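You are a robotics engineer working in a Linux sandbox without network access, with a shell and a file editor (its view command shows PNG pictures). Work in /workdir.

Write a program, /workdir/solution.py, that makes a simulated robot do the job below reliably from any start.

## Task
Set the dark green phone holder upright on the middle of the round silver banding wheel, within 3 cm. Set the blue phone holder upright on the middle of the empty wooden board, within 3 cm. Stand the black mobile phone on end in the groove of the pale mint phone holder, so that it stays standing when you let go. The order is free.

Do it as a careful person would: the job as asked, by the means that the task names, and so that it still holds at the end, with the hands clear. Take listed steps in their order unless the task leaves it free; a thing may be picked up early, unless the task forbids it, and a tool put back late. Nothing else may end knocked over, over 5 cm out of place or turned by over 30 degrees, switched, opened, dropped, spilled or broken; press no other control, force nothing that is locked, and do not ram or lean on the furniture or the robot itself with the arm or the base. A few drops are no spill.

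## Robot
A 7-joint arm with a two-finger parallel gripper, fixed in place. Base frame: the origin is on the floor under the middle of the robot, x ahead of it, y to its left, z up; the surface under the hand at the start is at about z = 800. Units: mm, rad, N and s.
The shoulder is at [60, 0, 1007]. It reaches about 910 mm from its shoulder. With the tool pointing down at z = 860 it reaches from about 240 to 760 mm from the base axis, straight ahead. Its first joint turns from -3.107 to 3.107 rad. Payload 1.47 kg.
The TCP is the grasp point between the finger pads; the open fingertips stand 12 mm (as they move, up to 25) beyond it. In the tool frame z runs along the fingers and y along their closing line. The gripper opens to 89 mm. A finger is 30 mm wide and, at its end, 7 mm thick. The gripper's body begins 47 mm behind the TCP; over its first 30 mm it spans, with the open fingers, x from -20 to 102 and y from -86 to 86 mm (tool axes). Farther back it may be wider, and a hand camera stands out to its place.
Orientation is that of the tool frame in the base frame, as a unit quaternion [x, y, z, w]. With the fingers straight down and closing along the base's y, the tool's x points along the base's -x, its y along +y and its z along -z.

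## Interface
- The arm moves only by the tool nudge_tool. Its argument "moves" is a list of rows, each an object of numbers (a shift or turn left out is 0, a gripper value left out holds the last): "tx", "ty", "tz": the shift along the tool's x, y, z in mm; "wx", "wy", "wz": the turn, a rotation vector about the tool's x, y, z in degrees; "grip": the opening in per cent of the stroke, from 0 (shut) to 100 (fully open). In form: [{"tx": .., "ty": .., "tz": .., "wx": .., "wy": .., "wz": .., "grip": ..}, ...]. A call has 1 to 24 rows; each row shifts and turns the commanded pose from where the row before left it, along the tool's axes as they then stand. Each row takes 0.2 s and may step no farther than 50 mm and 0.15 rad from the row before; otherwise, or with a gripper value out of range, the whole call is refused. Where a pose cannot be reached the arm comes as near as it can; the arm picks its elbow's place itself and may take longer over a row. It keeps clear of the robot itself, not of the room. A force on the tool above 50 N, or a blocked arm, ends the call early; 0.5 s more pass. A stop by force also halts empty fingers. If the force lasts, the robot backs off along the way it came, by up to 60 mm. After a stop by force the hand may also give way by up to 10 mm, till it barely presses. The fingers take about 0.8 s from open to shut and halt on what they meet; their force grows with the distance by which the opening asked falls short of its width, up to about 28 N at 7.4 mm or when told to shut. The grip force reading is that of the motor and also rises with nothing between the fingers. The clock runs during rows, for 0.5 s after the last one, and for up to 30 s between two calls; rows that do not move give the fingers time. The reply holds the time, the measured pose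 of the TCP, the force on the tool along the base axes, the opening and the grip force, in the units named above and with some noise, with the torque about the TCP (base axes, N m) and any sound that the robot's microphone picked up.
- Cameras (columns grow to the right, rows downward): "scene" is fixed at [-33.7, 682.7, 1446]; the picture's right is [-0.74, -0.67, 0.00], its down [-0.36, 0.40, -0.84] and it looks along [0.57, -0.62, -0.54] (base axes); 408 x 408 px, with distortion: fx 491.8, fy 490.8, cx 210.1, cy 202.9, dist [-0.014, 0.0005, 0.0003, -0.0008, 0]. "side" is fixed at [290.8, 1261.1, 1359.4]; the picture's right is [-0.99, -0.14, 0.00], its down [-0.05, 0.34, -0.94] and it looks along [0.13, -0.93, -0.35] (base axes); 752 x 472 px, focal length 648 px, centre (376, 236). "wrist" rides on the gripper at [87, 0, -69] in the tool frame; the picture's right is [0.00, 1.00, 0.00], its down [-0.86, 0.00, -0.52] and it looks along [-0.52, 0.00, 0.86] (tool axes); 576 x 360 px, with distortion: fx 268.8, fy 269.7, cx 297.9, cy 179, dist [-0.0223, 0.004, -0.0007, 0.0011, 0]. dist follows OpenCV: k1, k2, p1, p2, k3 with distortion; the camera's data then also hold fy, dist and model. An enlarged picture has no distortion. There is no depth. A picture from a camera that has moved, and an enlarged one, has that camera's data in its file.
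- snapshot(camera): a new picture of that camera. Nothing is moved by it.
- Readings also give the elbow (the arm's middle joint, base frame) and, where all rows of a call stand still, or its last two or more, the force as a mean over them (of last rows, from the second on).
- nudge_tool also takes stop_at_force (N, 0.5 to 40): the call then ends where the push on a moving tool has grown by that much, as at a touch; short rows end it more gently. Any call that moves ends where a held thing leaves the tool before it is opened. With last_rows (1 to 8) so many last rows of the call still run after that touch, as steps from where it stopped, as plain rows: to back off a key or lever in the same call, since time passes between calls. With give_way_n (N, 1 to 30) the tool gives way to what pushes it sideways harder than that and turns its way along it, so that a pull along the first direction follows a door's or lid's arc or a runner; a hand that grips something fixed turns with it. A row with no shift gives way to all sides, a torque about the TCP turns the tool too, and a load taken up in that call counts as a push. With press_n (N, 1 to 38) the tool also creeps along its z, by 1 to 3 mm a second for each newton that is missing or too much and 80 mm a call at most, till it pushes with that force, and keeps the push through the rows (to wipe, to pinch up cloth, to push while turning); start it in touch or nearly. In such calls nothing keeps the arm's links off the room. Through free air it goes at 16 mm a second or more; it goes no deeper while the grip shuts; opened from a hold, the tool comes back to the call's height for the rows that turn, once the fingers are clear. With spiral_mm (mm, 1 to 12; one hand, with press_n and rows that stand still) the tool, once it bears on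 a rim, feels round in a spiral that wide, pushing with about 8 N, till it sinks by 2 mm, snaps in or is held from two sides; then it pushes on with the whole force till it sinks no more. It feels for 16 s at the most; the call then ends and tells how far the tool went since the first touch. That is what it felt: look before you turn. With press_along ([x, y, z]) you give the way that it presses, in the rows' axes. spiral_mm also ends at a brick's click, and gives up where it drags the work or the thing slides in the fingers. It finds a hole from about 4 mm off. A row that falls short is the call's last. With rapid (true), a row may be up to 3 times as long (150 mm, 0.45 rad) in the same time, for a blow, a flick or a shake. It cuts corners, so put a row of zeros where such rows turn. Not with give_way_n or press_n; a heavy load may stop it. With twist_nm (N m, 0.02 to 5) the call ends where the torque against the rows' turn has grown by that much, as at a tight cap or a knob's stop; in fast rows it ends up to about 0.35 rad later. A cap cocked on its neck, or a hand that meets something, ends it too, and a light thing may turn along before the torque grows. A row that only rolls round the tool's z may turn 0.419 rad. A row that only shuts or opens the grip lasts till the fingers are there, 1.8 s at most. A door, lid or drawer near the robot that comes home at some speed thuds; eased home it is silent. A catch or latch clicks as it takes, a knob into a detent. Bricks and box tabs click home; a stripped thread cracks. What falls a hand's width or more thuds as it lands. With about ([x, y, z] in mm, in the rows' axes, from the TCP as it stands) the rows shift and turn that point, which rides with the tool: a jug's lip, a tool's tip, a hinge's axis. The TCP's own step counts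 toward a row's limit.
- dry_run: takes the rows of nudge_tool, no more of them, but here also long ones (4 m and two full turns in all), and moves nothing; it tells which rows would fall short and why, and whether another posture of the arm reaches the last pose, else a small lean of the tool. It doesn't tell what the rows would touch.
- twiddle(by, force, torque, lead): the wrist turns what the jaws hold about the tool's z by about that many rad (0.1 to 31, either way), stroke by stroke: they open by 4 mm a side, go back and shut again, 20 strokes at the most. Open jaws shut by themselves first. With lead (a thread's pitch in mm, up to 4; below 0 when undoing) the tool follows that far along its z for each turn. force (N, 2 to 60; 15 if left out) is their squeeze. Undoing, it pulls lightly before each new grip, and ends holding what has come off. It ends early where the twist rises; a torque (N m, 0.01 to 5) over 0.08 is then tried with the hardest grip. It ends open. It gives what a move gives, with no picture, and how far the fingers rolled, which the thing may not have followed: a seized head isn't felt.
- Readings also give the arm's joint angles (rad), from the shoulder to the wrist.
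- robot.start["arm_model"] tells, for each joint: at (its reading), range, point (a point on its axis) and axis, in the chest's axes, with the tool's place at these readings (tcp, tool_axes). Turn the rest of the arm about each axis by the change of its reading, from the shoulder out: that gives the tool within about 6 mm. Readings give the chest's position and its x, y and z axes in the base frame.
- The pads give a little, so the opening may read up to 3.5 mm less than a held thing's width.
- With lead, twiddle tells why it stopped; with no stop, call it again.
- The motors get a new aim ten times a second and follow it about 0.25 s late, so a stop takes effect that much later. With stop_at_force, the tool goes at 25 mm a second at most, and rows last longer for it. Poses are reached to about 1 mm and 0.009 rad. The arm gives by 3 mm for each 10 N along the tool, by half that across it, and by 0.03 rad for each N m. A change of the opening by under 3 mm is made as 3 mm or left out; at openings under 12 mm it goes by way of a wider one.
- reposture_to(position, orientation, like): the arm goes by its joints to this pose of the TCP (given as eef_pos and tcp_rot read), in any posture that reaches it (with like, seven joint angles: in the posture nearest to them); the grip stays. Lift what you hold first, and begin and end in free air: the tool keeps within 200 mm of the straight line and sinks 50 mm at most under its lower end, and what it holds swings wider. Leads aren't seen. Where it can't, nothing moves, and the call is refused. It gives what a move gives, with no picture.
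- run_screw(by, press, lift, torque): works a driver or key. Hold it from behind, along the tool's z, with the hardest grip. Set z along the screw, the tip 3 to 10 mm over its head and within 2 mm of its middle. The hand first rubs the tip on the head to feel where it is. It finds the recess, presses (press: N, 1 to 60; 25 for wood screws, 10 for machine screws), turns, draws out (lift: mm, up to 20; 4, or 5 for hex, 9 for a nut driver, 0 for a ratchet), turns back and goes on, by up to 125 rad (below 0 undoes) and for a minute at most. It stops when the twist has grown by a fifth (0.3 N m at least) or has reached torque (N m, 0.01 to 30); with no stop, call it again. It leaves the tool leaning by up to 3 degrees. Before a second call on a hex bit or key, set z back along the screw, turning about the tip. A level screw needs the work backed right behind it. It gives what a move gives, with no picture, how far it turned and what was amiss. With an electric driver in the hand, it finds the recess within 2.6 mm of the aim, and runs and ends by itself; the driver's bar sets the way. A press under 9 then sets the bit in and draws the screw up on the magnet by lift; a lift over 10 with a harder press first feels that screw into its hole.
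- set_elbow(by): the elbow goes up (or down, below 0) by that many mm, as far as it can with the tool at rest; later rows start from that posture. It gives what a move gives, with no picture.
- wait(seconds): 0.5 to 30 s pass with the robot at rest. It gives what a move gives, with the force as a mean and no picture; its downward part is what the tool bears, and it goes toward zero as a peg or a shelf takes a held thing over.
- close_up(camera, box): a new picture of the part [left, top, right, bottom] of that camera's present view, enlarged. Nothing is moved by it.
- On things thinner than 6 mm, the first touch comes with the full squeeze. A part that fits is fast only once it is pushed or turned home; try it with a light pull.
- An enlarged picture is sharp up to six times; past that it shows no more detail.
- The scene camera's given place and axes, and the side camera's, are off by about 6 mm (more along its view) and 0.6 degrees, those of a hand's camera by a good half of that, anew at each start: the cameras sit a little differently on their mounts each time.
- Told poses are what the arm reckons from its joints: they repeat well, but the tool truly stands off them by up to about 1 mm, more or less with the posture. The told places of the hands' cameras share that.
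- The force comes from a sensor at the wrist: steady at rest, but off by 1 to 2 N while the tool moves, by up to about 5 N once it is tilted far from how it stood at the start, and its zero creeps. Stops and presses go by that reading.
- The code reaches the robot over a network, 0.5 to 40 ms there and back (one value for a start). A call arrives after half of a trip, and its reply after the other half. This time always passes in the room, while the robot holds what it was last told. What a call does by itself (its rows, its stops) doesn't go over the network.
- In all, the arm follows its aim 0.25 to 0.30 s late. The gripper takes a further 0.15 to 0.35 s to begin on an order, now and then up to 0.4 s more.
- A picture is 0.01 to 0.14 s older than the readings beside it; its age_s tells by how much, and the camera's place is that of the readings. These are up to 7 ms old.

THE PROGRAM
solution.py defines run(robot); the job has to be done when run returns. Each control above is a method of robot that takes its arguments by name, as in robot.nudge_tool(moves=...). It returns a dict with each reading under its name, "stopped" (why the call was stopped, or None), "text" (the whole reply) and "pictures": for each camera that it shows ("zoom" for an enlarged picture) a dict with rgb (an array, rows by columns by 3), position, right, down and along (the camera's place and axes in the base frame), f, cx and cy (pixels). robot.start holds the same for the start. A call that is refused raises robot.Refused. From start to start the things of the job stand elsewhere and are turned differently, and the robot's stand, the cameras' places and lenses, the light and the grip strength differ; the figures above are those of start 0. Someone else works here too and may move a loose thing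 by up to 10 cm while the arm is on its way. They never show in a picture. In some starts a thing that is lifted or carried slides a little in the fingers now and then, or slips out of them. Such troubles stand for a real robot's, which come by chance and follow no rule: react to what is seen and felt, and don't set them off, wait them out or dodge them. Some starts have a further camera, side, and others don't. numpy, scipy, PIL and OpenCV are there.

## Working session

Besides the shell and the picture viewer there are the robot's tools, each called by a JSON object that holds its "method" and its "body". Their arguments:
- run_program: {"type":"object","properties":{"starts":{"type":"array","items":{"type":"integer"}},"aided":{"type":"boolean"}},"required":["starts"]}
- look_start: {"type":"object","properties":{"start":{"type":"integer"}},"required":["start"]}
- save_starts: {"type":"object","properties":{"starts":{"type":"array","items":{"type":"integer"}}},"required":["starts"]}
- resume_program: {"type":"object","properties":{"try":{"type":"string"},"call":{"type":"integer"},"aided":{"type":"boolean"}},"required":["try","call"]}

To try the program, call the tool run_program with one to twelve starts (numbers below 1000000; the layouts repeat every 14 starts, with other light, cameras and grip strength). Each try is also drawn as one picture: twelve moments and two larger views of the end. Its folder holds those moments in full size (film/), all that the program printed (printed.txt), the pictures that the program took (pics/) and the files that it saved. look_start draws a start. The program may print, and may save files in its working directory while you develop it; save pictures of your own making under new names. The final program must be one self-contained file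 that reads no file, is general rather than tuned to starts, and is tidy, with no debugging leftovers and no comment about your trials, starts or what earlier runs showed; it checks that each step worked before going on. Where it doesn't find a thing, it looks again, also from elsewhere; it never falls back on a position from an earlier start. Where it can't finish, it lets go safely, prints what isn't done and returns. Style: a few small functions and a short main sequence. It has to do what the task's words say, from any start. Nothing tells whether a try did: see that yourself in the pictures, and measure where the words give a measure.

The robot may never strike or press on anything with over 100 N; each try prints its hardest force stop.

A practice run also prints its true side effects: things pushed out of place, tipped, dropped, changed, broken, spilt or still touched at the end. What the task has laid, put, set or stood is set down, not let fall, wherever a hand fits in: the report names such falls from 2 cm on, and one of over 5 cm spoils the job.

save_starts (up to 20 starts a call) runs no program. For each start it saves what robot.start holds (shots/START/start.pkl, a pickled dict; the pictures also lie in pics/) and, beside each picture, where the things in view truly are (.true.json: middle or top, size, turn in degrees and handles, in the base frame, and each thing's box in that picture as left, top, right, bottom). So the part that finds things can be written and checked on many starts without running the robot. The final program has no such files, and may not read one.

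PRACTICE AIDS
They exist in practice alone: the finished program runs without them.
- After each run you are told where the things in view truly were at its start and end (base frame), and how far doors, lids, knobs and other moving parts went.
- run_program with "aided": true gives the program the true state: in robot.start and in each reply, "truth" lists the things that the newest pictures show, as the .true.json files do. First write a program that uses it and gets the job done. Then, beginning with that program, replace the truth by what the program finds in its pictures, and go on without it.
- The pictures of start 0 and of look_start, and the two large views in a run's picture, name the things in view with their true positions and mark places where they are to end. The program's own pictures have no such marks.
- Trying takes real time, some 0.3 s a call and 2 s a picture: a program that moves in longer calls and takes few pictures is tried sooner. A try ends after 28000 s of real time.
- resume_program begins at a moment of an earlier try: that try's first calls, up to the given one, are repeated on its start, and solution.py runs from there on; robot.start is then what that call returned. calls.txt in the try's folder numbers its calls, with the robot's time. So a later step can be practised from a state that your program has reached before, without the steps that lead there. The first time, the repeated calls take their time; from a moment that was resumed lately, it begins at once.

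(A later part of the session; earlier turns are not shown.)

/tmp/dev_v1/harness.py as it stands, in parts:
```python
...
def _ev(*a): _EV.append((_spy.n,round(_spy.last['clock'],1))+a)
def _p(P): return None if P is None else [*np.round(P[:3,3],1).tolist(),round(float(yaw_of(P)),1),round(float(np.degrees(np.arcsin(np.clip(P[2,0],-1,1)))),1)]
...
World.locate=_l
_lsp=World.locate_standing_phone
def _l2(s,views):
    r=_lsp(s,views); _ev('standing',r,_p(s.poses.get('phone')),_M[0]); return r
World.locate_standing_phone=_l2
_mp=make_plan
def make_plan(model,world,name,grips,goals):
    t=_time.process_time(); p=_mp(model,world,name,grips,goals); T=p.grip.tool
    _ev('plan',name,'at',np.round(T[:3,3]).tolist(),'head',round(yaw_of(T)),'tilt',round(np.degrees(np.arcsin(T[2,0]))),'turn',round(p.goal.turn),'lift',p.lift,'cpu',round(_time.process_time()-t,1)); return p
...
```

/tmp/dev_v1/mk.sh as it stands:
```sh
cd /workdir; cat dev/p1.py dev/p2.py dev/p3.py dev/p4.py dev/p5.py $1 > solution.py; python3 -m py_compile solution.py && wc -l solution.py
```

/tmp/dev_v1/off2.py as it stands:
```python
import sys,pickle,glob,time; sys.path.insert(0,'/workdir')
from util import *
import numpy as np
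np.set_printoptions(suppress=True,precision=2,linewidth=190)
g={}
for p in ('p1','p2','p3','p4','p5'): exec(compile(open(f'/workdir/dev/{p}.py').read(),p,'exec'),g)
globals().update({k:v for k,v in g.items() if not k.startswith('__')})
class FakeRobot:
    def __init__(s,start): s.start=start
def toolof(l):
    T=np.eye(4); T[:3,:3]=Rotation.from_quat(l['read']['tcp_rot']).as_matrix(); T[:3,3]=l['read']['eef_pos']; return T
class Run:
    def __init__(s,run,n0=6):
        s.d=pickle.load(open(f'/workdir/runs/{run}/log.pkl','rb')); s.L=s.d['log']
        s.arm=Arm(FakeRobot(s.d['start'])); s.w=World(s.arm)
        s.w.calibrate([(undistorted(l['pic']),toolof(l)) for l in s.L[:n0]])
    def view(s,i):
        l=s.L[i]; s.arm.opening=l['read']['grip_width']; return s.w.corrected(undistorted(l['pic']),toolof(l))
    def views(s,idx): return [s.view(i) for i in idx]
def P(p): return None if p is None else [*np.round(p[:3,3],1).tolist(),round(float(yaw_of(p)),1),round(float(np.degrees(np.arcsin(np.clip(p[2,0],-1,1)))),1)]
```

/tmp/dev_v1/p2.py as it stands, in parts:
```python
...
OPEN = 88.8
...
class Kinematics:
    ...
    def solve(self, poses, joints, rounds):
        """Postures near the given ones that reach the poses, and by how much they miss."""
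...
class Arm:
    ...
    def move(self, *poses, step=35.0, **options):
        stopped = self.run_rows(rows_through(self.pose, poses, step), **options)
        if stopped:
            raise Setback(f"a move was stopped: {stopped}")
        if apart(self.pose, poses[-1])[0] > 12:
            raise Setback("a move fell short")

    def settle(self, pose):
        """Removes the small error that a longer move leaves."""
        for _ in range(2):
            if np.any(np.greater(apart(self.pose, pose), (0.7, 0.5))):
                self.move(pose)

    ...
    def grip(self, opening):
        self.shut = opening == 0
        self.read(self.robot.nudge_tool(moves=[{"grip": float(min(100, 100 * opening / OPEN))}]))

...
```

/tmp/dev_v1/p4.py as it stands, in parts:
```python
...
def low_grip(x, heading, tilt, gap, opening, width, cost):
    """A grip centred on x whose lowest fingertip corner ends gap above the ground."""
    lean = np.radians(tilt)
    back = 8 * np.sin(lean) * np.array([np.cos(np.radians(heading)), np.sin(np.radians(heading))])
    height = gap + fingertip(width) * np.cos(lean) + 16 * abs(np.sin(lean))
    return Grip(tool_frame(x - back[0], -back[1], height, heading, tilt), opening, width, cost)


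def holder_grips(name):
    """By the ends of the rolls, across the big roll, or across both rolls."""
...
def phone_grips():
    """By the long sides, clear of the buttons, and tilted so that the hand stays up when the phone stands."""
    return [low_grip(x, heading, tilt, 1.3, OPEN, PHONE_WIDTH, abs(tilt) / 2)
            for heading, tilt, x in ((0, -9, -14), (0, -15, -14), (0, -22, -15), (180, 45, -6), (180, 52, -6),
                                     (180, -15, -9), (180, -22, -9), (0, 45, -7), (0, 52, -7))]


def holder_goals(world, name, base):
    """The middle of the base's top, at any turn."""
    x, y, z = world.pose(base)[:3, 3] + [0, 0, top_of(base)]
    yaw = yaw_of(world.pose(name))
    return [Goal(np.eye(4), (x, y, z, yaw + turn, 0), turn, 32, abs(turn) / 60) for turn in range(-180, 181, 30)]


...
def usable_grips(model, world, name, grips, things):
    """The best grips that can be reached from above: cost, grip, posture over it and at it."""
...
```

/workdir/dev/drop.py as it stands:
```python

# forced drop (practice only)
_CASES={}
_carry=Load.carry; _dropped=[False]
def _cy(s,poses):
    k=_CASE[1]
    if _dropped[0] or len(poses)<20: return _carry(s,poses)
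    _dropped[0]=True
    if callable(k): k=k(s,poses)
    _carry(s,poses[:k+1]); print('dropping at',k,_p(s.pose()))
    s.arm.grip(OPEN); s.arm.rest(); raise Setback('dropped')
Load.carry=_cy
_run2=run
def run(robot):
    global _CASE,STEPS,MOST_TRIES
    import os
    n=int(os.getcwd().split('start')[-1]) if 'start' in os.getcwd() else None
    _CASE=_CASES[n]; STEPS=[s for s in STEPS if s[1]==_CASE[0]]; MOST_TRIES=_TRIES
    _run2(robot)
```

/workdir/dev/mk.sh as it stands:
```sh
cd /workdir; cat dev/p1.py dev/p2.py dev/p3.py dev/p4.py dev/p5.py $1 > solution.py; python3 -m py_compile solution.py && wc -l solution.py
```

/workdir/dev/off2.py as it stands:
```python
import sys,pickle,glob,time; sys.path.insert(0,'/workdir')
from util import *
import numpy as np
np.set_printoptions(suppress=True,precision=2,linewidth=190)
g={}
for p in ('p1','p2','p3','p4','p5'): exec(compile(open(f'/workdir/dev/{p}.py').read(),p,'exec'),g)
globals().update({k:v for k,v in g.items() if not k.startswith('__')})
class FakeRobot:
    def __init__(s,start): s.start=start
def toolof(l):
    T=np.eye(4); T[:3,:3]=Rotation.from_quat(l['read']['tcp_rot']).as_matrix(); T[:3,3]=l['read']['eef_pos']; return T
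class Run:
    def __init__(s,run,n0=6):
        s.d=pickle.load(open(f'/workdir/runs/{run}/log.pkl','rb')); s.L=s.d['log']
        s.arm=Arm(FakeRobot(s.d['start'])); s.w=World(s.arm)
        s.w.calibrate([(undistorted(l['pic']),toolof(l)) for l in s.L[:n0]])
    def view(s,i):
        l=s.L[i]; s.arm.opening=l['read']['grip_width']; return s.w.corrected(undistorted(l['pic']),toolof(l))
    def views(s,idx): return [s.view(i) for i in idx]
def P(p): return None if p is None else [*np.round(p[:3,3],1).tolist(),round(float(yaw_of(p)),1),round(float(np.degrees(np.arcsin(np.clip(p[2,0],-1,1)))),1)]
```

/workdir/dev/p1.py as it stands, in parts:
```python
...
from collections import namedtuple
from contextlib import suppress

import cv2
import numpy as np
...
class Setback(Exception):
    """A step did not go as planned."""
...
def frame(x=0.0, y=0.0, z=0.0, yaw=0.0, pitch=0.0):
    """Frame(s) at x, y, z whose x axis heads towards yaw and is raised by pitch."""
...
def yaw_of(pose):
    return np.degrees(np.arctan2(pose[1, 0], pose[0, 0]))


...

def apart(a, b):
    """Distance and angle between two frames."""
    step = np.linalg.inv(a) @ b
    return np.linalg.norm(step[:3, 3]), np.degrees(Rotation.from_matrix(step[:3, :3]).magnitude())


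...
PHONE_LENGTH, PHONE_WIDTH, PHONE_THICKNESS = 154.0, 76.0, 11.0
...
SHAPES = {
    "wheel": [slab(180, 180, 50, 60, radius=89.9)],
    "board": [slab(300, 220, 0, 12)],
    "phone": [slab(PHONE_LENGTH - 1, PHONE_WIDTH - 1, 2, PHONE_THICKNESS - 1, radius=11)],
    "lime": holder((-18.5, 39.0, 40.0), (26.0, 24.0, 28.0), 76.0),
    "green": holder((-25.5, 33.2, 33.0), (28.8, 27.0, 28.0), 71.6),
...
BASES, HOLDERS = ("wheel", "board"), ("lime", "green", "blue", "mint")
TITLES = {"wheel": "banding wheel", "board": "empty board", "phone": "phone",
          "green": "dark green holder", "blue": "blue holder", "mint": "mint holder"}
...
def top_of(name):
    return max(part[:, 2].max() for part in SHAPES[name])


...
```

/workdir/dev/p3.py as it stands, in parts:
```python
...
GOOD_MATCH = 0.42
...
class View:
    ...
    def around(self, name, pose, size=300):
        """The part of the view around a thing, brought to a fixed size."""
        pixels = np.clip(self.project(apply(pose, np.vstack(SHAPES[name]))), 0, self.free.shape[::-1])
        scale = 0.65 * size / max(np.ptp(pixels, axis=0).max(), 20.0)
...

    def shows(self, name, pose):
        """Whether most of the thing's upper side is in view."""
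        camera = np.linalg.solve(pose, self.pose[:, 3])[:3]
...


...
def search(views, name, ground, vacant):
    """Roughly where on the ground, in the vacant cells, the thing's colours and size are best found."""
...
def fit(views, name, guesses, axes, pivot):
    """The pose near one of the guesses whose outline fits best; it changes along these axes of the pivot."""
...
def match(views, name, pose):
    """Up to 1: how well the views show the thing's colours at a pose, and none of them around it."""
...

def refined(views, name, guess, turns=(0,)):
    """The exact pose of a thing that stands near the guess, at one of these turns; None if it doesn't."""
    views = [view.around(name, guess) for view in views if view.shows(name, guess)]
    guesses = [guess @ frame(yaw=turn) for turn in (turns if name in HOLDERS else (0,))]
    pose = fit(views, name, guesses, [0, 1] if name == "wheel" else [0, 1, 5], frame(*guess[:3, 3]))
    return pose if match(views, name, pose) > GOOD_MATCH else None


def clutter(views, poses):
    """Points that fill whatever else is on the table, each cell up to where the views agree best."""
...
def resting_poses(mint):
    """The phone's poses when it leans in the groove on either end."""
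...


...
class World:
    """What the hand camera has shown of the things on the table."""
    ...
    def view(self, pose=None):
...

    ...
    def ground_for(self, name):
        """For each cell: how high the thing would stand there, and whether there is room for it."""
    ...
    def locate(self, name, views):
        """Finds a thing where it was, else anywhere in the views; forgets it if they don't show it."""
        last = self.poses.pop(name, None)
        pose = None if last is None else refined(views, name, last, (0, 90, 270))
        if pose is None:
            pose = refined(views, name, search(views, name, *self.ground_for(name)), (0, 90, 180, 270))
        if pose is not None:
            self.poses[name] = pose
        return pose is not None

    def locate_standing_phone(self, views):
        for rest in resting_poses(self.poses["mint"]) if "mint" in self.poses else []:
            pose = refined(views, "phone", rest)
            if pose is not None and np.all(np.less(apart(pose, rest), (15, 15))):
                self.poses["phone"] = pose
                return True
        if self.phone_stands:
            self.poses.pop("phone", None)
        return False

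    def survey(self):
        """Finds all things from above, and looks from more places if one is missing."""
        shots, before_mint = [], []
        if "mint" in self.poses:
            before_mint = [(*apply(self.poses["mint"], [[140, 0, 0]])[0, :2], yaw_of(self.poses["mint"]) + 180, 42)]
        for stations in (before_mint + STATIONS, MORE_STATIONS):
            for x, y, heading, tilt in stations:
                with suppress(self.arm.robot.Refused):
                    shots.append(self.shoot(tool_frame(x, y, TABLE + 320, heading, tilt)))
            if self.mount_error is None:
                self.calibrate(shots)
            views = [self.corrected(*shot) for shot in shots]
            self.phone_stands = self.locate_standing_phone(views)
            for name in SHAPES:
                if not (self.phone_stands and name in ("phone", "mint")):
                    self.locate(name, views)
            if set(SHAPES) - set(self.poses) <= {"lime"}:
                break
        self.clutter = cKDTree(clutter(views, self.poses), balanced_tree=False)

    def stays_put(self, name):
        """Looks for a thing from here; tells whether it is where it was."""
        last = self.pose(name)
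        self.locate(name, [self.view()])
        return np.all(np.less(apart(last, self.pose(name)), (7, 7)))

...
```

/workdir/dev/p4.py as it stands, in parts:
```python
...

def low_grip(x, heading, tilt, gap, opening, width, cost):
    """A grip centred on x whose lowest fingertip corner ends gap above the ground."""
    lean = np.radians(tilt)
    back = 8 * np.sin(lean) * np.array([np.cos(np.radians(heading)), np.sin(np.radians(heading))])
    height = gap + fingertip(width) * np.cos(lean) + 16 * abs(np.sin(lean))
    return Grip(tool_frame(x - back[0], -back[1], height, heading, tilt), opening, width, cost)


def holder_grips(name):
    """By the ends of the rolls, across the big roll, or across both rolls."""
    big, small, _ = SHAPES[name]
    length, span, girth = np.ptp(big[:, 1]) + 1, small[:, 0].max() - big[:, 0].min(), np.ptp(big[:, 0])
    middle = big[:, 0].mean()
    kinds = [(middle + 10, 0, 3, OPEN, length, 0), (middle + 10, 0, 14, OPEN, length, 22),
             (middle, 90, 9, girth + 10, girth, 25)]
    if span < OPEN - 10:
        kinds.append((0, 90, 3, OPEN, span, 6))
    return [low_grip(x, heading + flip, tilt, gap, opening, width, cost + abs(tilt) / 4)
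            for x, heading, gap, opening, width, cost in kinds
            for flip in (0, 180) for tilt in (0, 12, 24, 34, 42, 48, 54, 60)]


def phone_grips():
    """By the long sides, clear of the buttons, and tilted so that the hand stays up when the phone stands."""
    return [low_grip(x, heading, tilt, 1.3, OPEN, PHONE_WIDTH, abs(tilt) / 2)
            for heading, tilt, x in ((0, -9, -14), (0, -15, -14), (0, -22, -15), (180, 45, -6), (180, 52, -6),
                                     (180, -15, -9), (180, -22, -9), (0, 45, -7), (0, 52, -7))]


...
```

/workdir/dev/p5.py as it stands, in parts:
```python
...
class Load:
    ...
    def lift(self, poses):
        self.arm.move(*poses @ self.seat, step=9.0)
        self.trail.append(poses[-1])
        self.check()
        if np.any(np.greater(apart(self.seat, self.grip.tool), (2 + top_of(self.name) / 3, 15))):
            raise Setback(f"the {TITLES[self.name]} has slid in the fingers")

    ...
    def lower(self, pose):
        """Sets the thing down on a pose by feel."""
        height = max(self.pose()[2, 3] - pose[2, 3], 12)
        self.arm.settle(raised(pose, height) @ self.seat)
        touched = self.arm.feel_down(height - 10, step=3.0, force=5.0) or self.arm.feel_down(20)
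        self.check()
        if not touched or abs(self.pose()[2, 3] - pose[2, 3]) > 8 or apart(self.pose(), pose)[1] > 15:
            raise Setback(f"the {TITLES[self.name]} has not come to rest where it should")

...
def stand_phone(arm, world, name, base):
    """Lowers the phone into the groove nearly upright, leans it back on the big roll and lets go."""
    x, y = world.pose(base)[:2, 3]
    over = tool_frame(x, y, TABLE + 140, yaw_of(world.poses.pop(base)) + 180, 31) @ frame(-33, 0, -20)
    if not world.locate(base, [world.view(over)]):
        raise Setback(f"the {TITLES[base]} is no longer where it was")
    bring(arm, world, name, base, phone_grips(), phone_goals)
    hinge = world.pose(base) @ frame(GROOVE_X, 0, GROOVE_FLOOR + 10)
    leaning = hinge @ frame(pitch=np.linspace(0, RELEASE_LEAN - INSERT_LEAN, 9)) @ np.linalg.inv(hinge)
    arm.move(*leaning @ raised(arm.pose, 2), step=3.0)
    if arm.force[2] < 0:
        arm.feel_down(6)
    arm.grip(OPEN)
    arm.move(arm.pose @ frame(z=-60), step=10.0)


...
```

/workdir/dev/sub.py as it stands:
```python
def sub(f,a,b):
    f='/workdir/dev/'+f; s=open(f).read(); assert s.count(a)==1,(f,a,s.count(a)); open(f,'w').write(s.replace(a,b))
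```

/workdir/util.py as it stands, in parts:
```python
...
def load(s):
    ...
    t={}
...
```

```bash
cd /workdir; python3 - <<'EOF'
import sys; sys.path.insert(0,'/workdir/dev')
from sub import sub
sub('p3.py','''def refined(views, name, guess, turns=(0,)):
    """The exact pose of a thing that stands near the guess, at one of these turns; None if it doesn't."""
    views = [view.around(name, guess) for view in views if view.shows(name, guess)]
    guesses = [guess @ frame(yaw=turn) for turn in (turns if name in HOLDERS else (0,))]
    pose = fit(views, name, guesses, [0, 1] if name == "wheel" else [0, 1, 5], frame(*guess[:3, 3]))
    return pose if match(views, name, pose) > GOOD_MATCH else None
''','''def refined(views, name, guess, turns=(0,), axes=(0, 1, 5)):
    """The exact pose of a thing near the guess, at one of these turns, and how well it matches."""
    views = [view.around(name, guess) for view in views if view.shows(name, guess)]
    guesses = [guess @ frame(yaw=turn) for turn in (turns if name in HOLDERS else (0,))]
    pose = fit(views, name, guesses, [0, 1] if name == "wheel" else list(axes), frame(*guess[:3, 3]))
    return pose, match(views, name, pose)
''')
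sub('p3.py','''        last = self.poses.pop(name, None)
        pose = None if last is None else refined(views, name, last, (0, 90, 270))
        if pose is None:
            pose = refined(views, name, search(views, name, *self.ground_for(name)), (0, 90, 180, 270))
        if pose is not None:
            self.poses[name] = pose
        return pose is not None

    def locate_standing_phone(self, views):
        for rest in resting_poses(self.poses["mint"]) if "mint" in self.poses else []:
            pose = refined(views, "phone", rest)
            if pose is not None and np.all(np.less(apart(pose, rest), (15, 15))):
                self.poses["phone"] = pose
                return True
        if self.phone_stands:
            self.poses.pop("phone", None)
        return False
''','''        last = self.poses.pop(name, None)
        pose, score = (None, 0) if last is None else refined(views, name, last, (0, 90, 270))
        if score < GOOD_MATCH:
            pose, score = refined(views, name, search(views, name, *self.ground_for(name)), (0, 90, 180, 270))
        if score >= GOOD_MATCH:
            self.poses[name] = pose

    def locate_phone(self, views):
        """Finds the phone lying flat, propped on something or standing in the groove."""
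        self.poses.pop("phone", None)
        flat = search(views, "phone", *self.ground_for("phone"))
        rests = resting_poses(self.poses["mint"]) if "mint" in self.poses else []
        pose, score = max((refined(views, "phone", guess, axes=range(6)) for guess in [flat] + rests), key=itemgetter(1))
        level = frame(*pose[:2, 3], flat[2, 3], yaw_of(pose))
        if score >= GOOD_MATCH:
            self.poses["phone"] = level if within(pose, level, 8, 5) else pose
        self.phone_stands = score >= GOOD_MATCH and any(within(pose, rest, 20, 15) for rest in rests)
''')
sub('p3.py','''            self.phone_stands = self.locate_standing_phone(views)
            for name in SHAPES:
                if not (self.phone_stands and name in ("phone", "mint")):
                    self.locate(name, views)
''','''            for name in SHAPES:
                if name == "phone":
                    self.locate_phone(views)
                elif not (name == "mint" and self.phone_stands):
                    self.locate(name, views)
''')
sub('p3.py','''np.all(np.less(apart(last, self.pose(name)), (7, 7)))''','''within(last, self.pose(name), 7, 7)''')
sub('p1.py','''def apart(a, b):
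    """Distance and angle between two frames."""
    step = np.linalg.inv(a) @ b
    return np.linalg.norm(step[:3, 3]), np.degrees(Rotation.from_matrix(step[:3, :3]).magnitude())
''','''def within(a, b, distance=np.inf, angle=np.inf):
    """Whether two frames are no farther apart than this."""
    step = np.linalg.solve(a, b)
    return np.linalg.norm(step[:3, 3]) <= distance and Rotation.from_matrix(step[:3, :3]).magnitude() <= np.radians(angle)
''')
sub('p1.py','''from contextlib import suppress
''','''from contextlib import suppress
from operator import itemgetter
''')
sub('p2.py','if apart(self.pose, poses[-1])[0] > 12:','if not within(self.pose, poses[-1], 12):')
sub('p2.py','if np.any(np.greater(apart(self.pose, pose), (0.7, 0.5))):','if not within(self.pose, pose, 0.7, 0.5):')
sub('p5.py','if np.any(np.greater(apart(self.seat, self.grip.tool), (2 + top_of(self.name) / 3, 15))):','if not within(self.seat, self.grip.tool, 2 + top_of(self.name) / 3, 15):')
sub('p5.py','or apart(self.pose(), pose)[1] > 15:','or not within(self.pose(), pose, angle=15):')
sub('p5.py','''    if not world.locate(base, [world.view(over)]):
        raise Setback(f"the {TITLES[base]} is no longer where it was")
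''','''    world.locate(base, [world.view(over)])
''')
sub('p4.py','''def low_grip(x, heading, tilt, gap, opening, width, cost):
    """A grip centred on x whose lowest fingertip corner ends gap above the ground."""
    lean = np.radians(tilt)
    back = 8 * np.sin(lean) * np.array([np.cos(np.radians(heading)), np.sin(np.radians(heading))])
''','''def low_grip(x, heading, tilt, gap, opening, width, cost, short=0.0):
    """A grip centred on x, or short of it, whose lowest fingertip corner ends gap above the underside."""
    lean = np.radians(tilt)
    back = (8 * np.sin(lean) + short) * frame(yaw=heading)[:2, 0]
''')
sub('p4.py','''    """By the ends of the rolls, across the big roll, or across both rolls."""''','''    """By the ends of the rolls, across the big roll or across both; at the end of the reach, by the near edge."""''')
sub('p4.py','''    return [low_grip(x, heading + flip, tilt, gap, opening, width, cost + abs(tilt) / 4)
            for x, heading, gap, opening, width, cost in kinds
            for flip in (0, 180) for tilt in (0, 12, 24, 34, 42, 48, 54, 60)]
''','''    grips = [low_grip(x, heading + flip, tilt, gap, opening, width, cost + tilt / 4)
             for x, heading, gap, opening, width, cost in kinds
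             for flip in (0, 180) for tilt in (0, 12, 24, 34, 42, 48, 54, 60)]
    return grips + [low_grip(x if heading else 0, heading + flip, tilt, gap, opening, width, cost + 45, short=22)
                    for x, heading, gap, opening, width, cost in kinds for flip in (0, 180) for tilt in (48, 54, 60)]
''')
sub('p4.py','''    return [low_grip(x, heading, tilt, 1.3, OPEN, PHONE_WIDTH, abs(tilt) / 2)
            for heading''','''    return [low_grip(x, heading, tilt, gap, OPEN, PHONE_WIDTH, abs(tilt) / 2 + gap) for gap in (1.3, -4)
            for heading''')
sub('harness.py','''_lsp=World.locate_standing_phone
def _l2(s,views):
    r=_lsp(s,views); _ev('standing',r,_p(s.poses.get('phone')),_M[0]); return r
World.locate_standing_phone=_l2
''','''_lsp=World.locate_phone
def _l2(s,views):
    k=len(_M); _lsp(s,views); _ev('locate','phone',len(views),_p(s.poses.get('phone')),'standing',s.phone_stands,*_M[k:])
World.locate_phone=_l2
def apart(a,b):
    step=np.linalg.inv(a)@b
    return np.linalg.norm(step[:3,3]),np.degrees(Rotation.from_matrix(step[:3,:3]).magnitude())
''')
EOF
grep -n "apart" dev/p[1-5].py
cat > /tmp/a.py <<'EOF'
import sys; sys.path.insert(0,'/workdir/dev')
from off2 import *
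r=Run('008_start25'); w=r.w
idx=[i for i,l in enumerate(r.L) if 136<l['n']<=161]; V=r.views(idx)
for n in SHAPES: w.locate(n,V)
w.clutter=cKDTree(clutter(V,w.poses)); print({k:P(p) for k,p in w.poses.items()})
for x,y,yaw in [(925,210,-179.5),(940,214,-179.5),(950,214,-179.5),(925,210,0),(935,210,0),(925,210,-130),(925,210,-90),(910,193,-90),(910,193,-125),(910,193,-30),(910,193,60),(910,193,-160)]:
    w.poses['blue']=frame(x,y,800,yaw); t=time.time()
    try:
        p=make_plan(r.arm.model,w,'blue',holder_grips('blue'),holder_goals(w,'blue','board')); T=p.grip.tool
        print(x,y,yaw,T[:3,3],round(yaw_of(T)),round(np.degrees(np.arcsin(T[2,0]))),p.grip.width,p.lift,round(time.time()-t,1))
    except Setback as e: print(x,y,yaw,e)
EOF
python3 /tmp/a.py
```

```text
dev/p1.py:68:    """Whether two frames are no farther apart than this."""
{'wheel': [690.0, -169.2, 800.0, 0.0, 0.0], 'board': [378.0, -102.1, 800.0, 102.6, 0.0], 'phone': [744.8, 112.3, 800.0, -103.7, 0.0], 'lime': [825.5, 326.2, 800.0, -171.6, 0.0], 'green': [689.7, -168.6, 860.0, 75.7, 0.0], 'blue': [924.9, 210.3, 800.0, -179.5, 0.0], 'mint': [479.8, 359.4, 800.0, -90.0, 0.0]}
925 210 -179.5 [27.95 -0.   26.41] 180 48 74.2 34 9.7
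940 214 -179.5 [28.93 -0.   36.47] 180 60 74.2 34 6.8
950 214 -179.5 [28.93 -0.   36.47] 180 60 74.2 66 2.0
925 210 0 [-17.13   0.    36.47] 0 60 74.2 34 10.3
935 210 0 [-17.13   0.    36.47] 0 60 74.2 34 10.2
925 210 -130 there is no room or reach to grip the blue holder
925 210 -90 [ -0.   -28.47  25.84] 90 54 75.45 34 7.0
910 193 -90 [-0.   -6.47 25.84] 90 54 75.45 34 10.1
910 193 -125 there is no room or reach to grip the blue holder
910 193 -30 there is no room or reach to grip the blue holder
910 193 60 there is no room or reach to grip the blue holder
910 193 -160 [-3.27 -0.   25.47] 180 60 74.2 34 9.7
```

```bash
cd /workdir; cat util.py | head -30; python3 - <<'EOF'
import sys; sys.path.insert(0,'/workdir')
from util import *
for s in range(14):
    d,t=load(s)
    g=t['mint phone holder groove/top']['top']; o=np.array([g[0]-430,g[1]-350]); row=f'{s:2d} off {o} '
    for n in ('dark green phone holder','blue phone holder','mobile phone','ware board/top'):
        c=t[n].get('centre',t[n].get('top')); row+=' | %4.0f %4.0f y%4.0f r%3.0f'%(c[0]-o[0],c[1]-o[1],t[n]['yaw'],np.hypot(*c[:2]))
    print(row, d['eef_pos'], d['chest position'])
EOF
```

```text
import pickle, json, numpy as np, cv2
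def load(s):
    d=pickle.load(open(f'/workdir/shots/{s}/start.pkl','rb'))
    t={}
    for c in d['pictures']:
        for th in json.load(open(f'/workdir/shots/{s}/pics/000_{c}.true.json'))['things']:
            t.setdefault(th['name']+('/top' if 'top' in th else ''),th)
    return d,t
def montage(ims,path,cols=3,size=560,labels=None):
    out=[]
    for i,im in enumerate(ims):
        s=size/max(im.shape[:2]); im=cv2.resize(im,None,fx=s,fy=s,interpolation=cv2.INTER_AREA if s<1 else cv2.INTER_CUBIC)
        if im.ndim==2: im=np.dstack([im]*3)
        im=np.ascontiguousarray(im[:,:,::-1])
        if labels: cv2.putText(im,str(labels[i]),(5,18),0,0.6,(0,255,255),2)
        out.append(im)
    H=max(o.shape[0] for o in out); W=max(o.shape[1] for o in out)
    out=[np.pad(o,((0,H-o.shape[0]),(0,W-o.shape[1]),(0,0))) for o in out]
    while len(out)%cols: out.append(np.zeros_like(out[0]))
    cv2.imwrite(path,np.vstack([np.hstack(out[i:i+cols]) for i in range(0,len(out),cols)]))
 0 off [0. 0.]  |  589  169 y -41 r613 |  715  147 y  52 r730 |  556  351 y  -8 r658 |  344   82 y  90 r354 [369.9, -155.2, 1079.6] [0.1, 0.0, 1006.8]
 1 off [50.  0.]  |  655  256 y  82 r750 |  703   76 y 134 r757 |  515  178 y -35 r592 |  318  -89 y -85 r379 [390.7, -32.3, 1103.8] [0.1, 0.1, 1006.9]
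 2 off [ 0. 50.]  |  734   82 y  74 r746 |  695  200 y   4 r739 |  586  255 y  -3 r661 |  316   11 y -84 r322 [410.7, -213.1, 1074.2] [0.1, -0.0, 1007.0]
 3 off [50.  0.]  |  679  236 y -93 r766 |  715   -5 y -25 r765 |  586  255 y  -3 r685 |  301  -98 y-168 r364 [262.7, 305.5, 1070.6] [0.1, -0.2, 1006.9]
 4 off [  0. -50.]  |  803  208 y-138 r818 |  709   87 y-118 r710 |  581  401 y 143 r679 |  352  -44 y -99 r364 [422.3, -221.6, 1048.7] [0.0, -0.1, 1007.1]
 5 off [  0. -50.]  |  693   29 y 113 r693 |  600  234 y  40 r628 |  620  377 y-125 r701 |  322  -23 y -93 r330 [362.8, 120.5, 1101.1] [-0.0, 0.0, 1007.1]
 6 off [ 0. 50.]  |  704  214 y -92 r752 |  807  144 y  81 r830 |  551  213 y -32 r611 |  304   64 y-106 r325 [453.5, -91.2, 1045.8] [-0.1, -0.1, 1007.3]
 7 off [0. 0.]  |  700   42 y -25 r701 |  818  213 y 163 r845 |  591  294 y  46 r660 |  327  -93 y-115 r340 [375.4, -112.1, 1079.0] [0.1, 0.2, 1006.8]
 8 off [0. 0.]  |  679   60 y-175 r682 |  622  381 y -56 r729 |  586  202 y  70 r620 |  360  107 y  96 r376 [226.0, 379.2, 1145.3] [0.0, -0.0, 1006.9]
 9 off [0. 0.]  |  730   88 y -83 r735 |  854  153 y -62 r868 |  552  350 y-161 r654 |  352   71 y  95 r359 [450.6, 12.9, 1097.1] [-0.1, -0.0, 1007.0]
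10 off [   0. -200.]  |  735  122 y-113 r739 |  806  425 y -89 r837 |  599  272 y 171 r603 |  324  -53 y   6 r411 [453.1, -234.4, 1072.8] [0.2, 0.1, 1006.9]
11 off [50.  0.]  |  545  437 y  74 r738 |  860  193 y-161 r930 |  695  111 y 166 r753 |  329 -103 y 102 r393 [458.6, -52.3, 1045.9] [0.0, 0.1, 1007.1]
12 off [0. 0.]  |  693  175 y  -3 r715 |  697   67 y   0 r700 |  553  296 y  -4 r627 |  344  126 y  92 r366 [430.7, -195.0, 1111.3] [-0.0, -0.0, 1006.9]
13 off [   0. -200.]  |  664  187 y-163 r664 |  832  169 y 146 r833 |  611  349 y-105 r629 |  327  136 y -81 r333 [421.9, -135.2, 1056.8] [-0.1, -0.0, 1007.0]
```

```bash
cd /workdir; cat > /tmp/a.py <<'EOF'
import sys; sys.path.insert(0,'/workdir/dev')
from off2 import *
r=Run('008_start25'); w=r.w
w.clutter=cKDTree([[0,0,-1000.]]); far=cKDTree([[0,0,-1000.]])
for name,grips,rs in (('blue',holder_grips('blue'),range(800,980,15)),('phone',phone_grips(),range(700,940,20))):
    print(name,list(rs))
    for yaw in range(0,181,15):
        row=''
        for rr in rs:
            w.poses={name:frame(rr*np.cos(.2),rr*np.sin(.2),800,yaw+11.5)}
            u=usable_grips(r.arm.model,w,name,grips,far)
            row+=' %4.0f'%u[0][0] if u else '    -'
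        print('%4d'%yaw,row)
EOF
time python3 /tmp/a.py
```

```text
blue [800, 815, 830, 845, 860, 875, 890, 905, 920, 935, 950, 965]
   0     3    3    6    6    6    6    8    8   10   12   15   47
  15     3    3    6    6    6    8    8    9   10   12   17   51
  30     3    3    6    6    7    8    9   10   13   18   56    -
  45     3    6    6    8    8   10   13   20   66    -    -    -
  60     6    6    9   12   14   14   16   18   21   44   67    -
  75     9   10   12   12   12   14   14   16   18   21   44   59
  90     9    9   12   12   12   14   14   16   17   20   36   53
 105     9   10   12   12   12   14   14   16   18   21   42   58
 120     6    8   11   12   14   14   16   18   21   38   62    -
 135     6    6    8    8   10   14   20   37   72    -    -    -
 150     4    6    6    8    8   10   11   14   23   45   61    -
 165     3    6    6    6    8    8   10   11   14   24   45   53
 180     3    6    6    6    8    8    9   10   12   20   45   47
phone [700, 720, 740, 760, 780, 800, 820, 840, 860, 880, 900, 920]
   0     4    4    6   24   24   24   24   24   24   24   24   24
  15     4    4    5   20   20   21   21   22   23   24   24   24
  30     4    4    4    9    9    9    9   12   19   24   24   27
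  45     4    4    4    9    9    9   10   15   24   24   39    -
  60     4    4    4    9    9    9   18   24   46    -    -    -
  75     4    4    4    6    9   27    -    -    -    -    -    -
  90     4    4    4    4    -    -    -    -    -    -    -    -
 105     4    4    4    4   11   37    -    -    -    -    -    -
 120     4    4    4    4    5   12   24   28    -    -    -    -
 135     4    4    4    4    4    9   13   24   24   28    -    -
 150     4    4    4    4    4    9   12   22   24   24   25   46
 165    16   16   16   17   17   19   20   21   24   24   24   27
 180    24   24   24   24   24   24   24   24   24   24   24   25
real	0m36.660s
user	0m36.166s
sys	0m0.251s
```

```bash
cd /workdir; sed -i 's/MOST_TRIES=_TRIES/MOST_TRIES=_CASE[2]/' dev/drop.py; cat > /tmp/cases.py <<'EOF'
def _near(name,dist):
    def k(s,poses):
        d=np.linalg.norm(poses[:20,:2,3]-s.world.poses[name][:2,3],axis=1)
        return int(np.argmin(np.abs(d[:np.argmin(d)+1]-dist)))
    return k
_CASES={1:('phone',20,3),2:('phone',21,3),4:('phone',23,3),6:('phone',15,3),
 19:('green',_near('wheel',95),1),10:('green',_near('wheel',105),1),12:('green',_near('wheel',88),1),13:('green',_near('wheel',115),1)}
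EOF
sh dev/mk.sh "dev/harness.py dev/drop.py /tmp/cases.py"
```

```text
1045 solution.py
```

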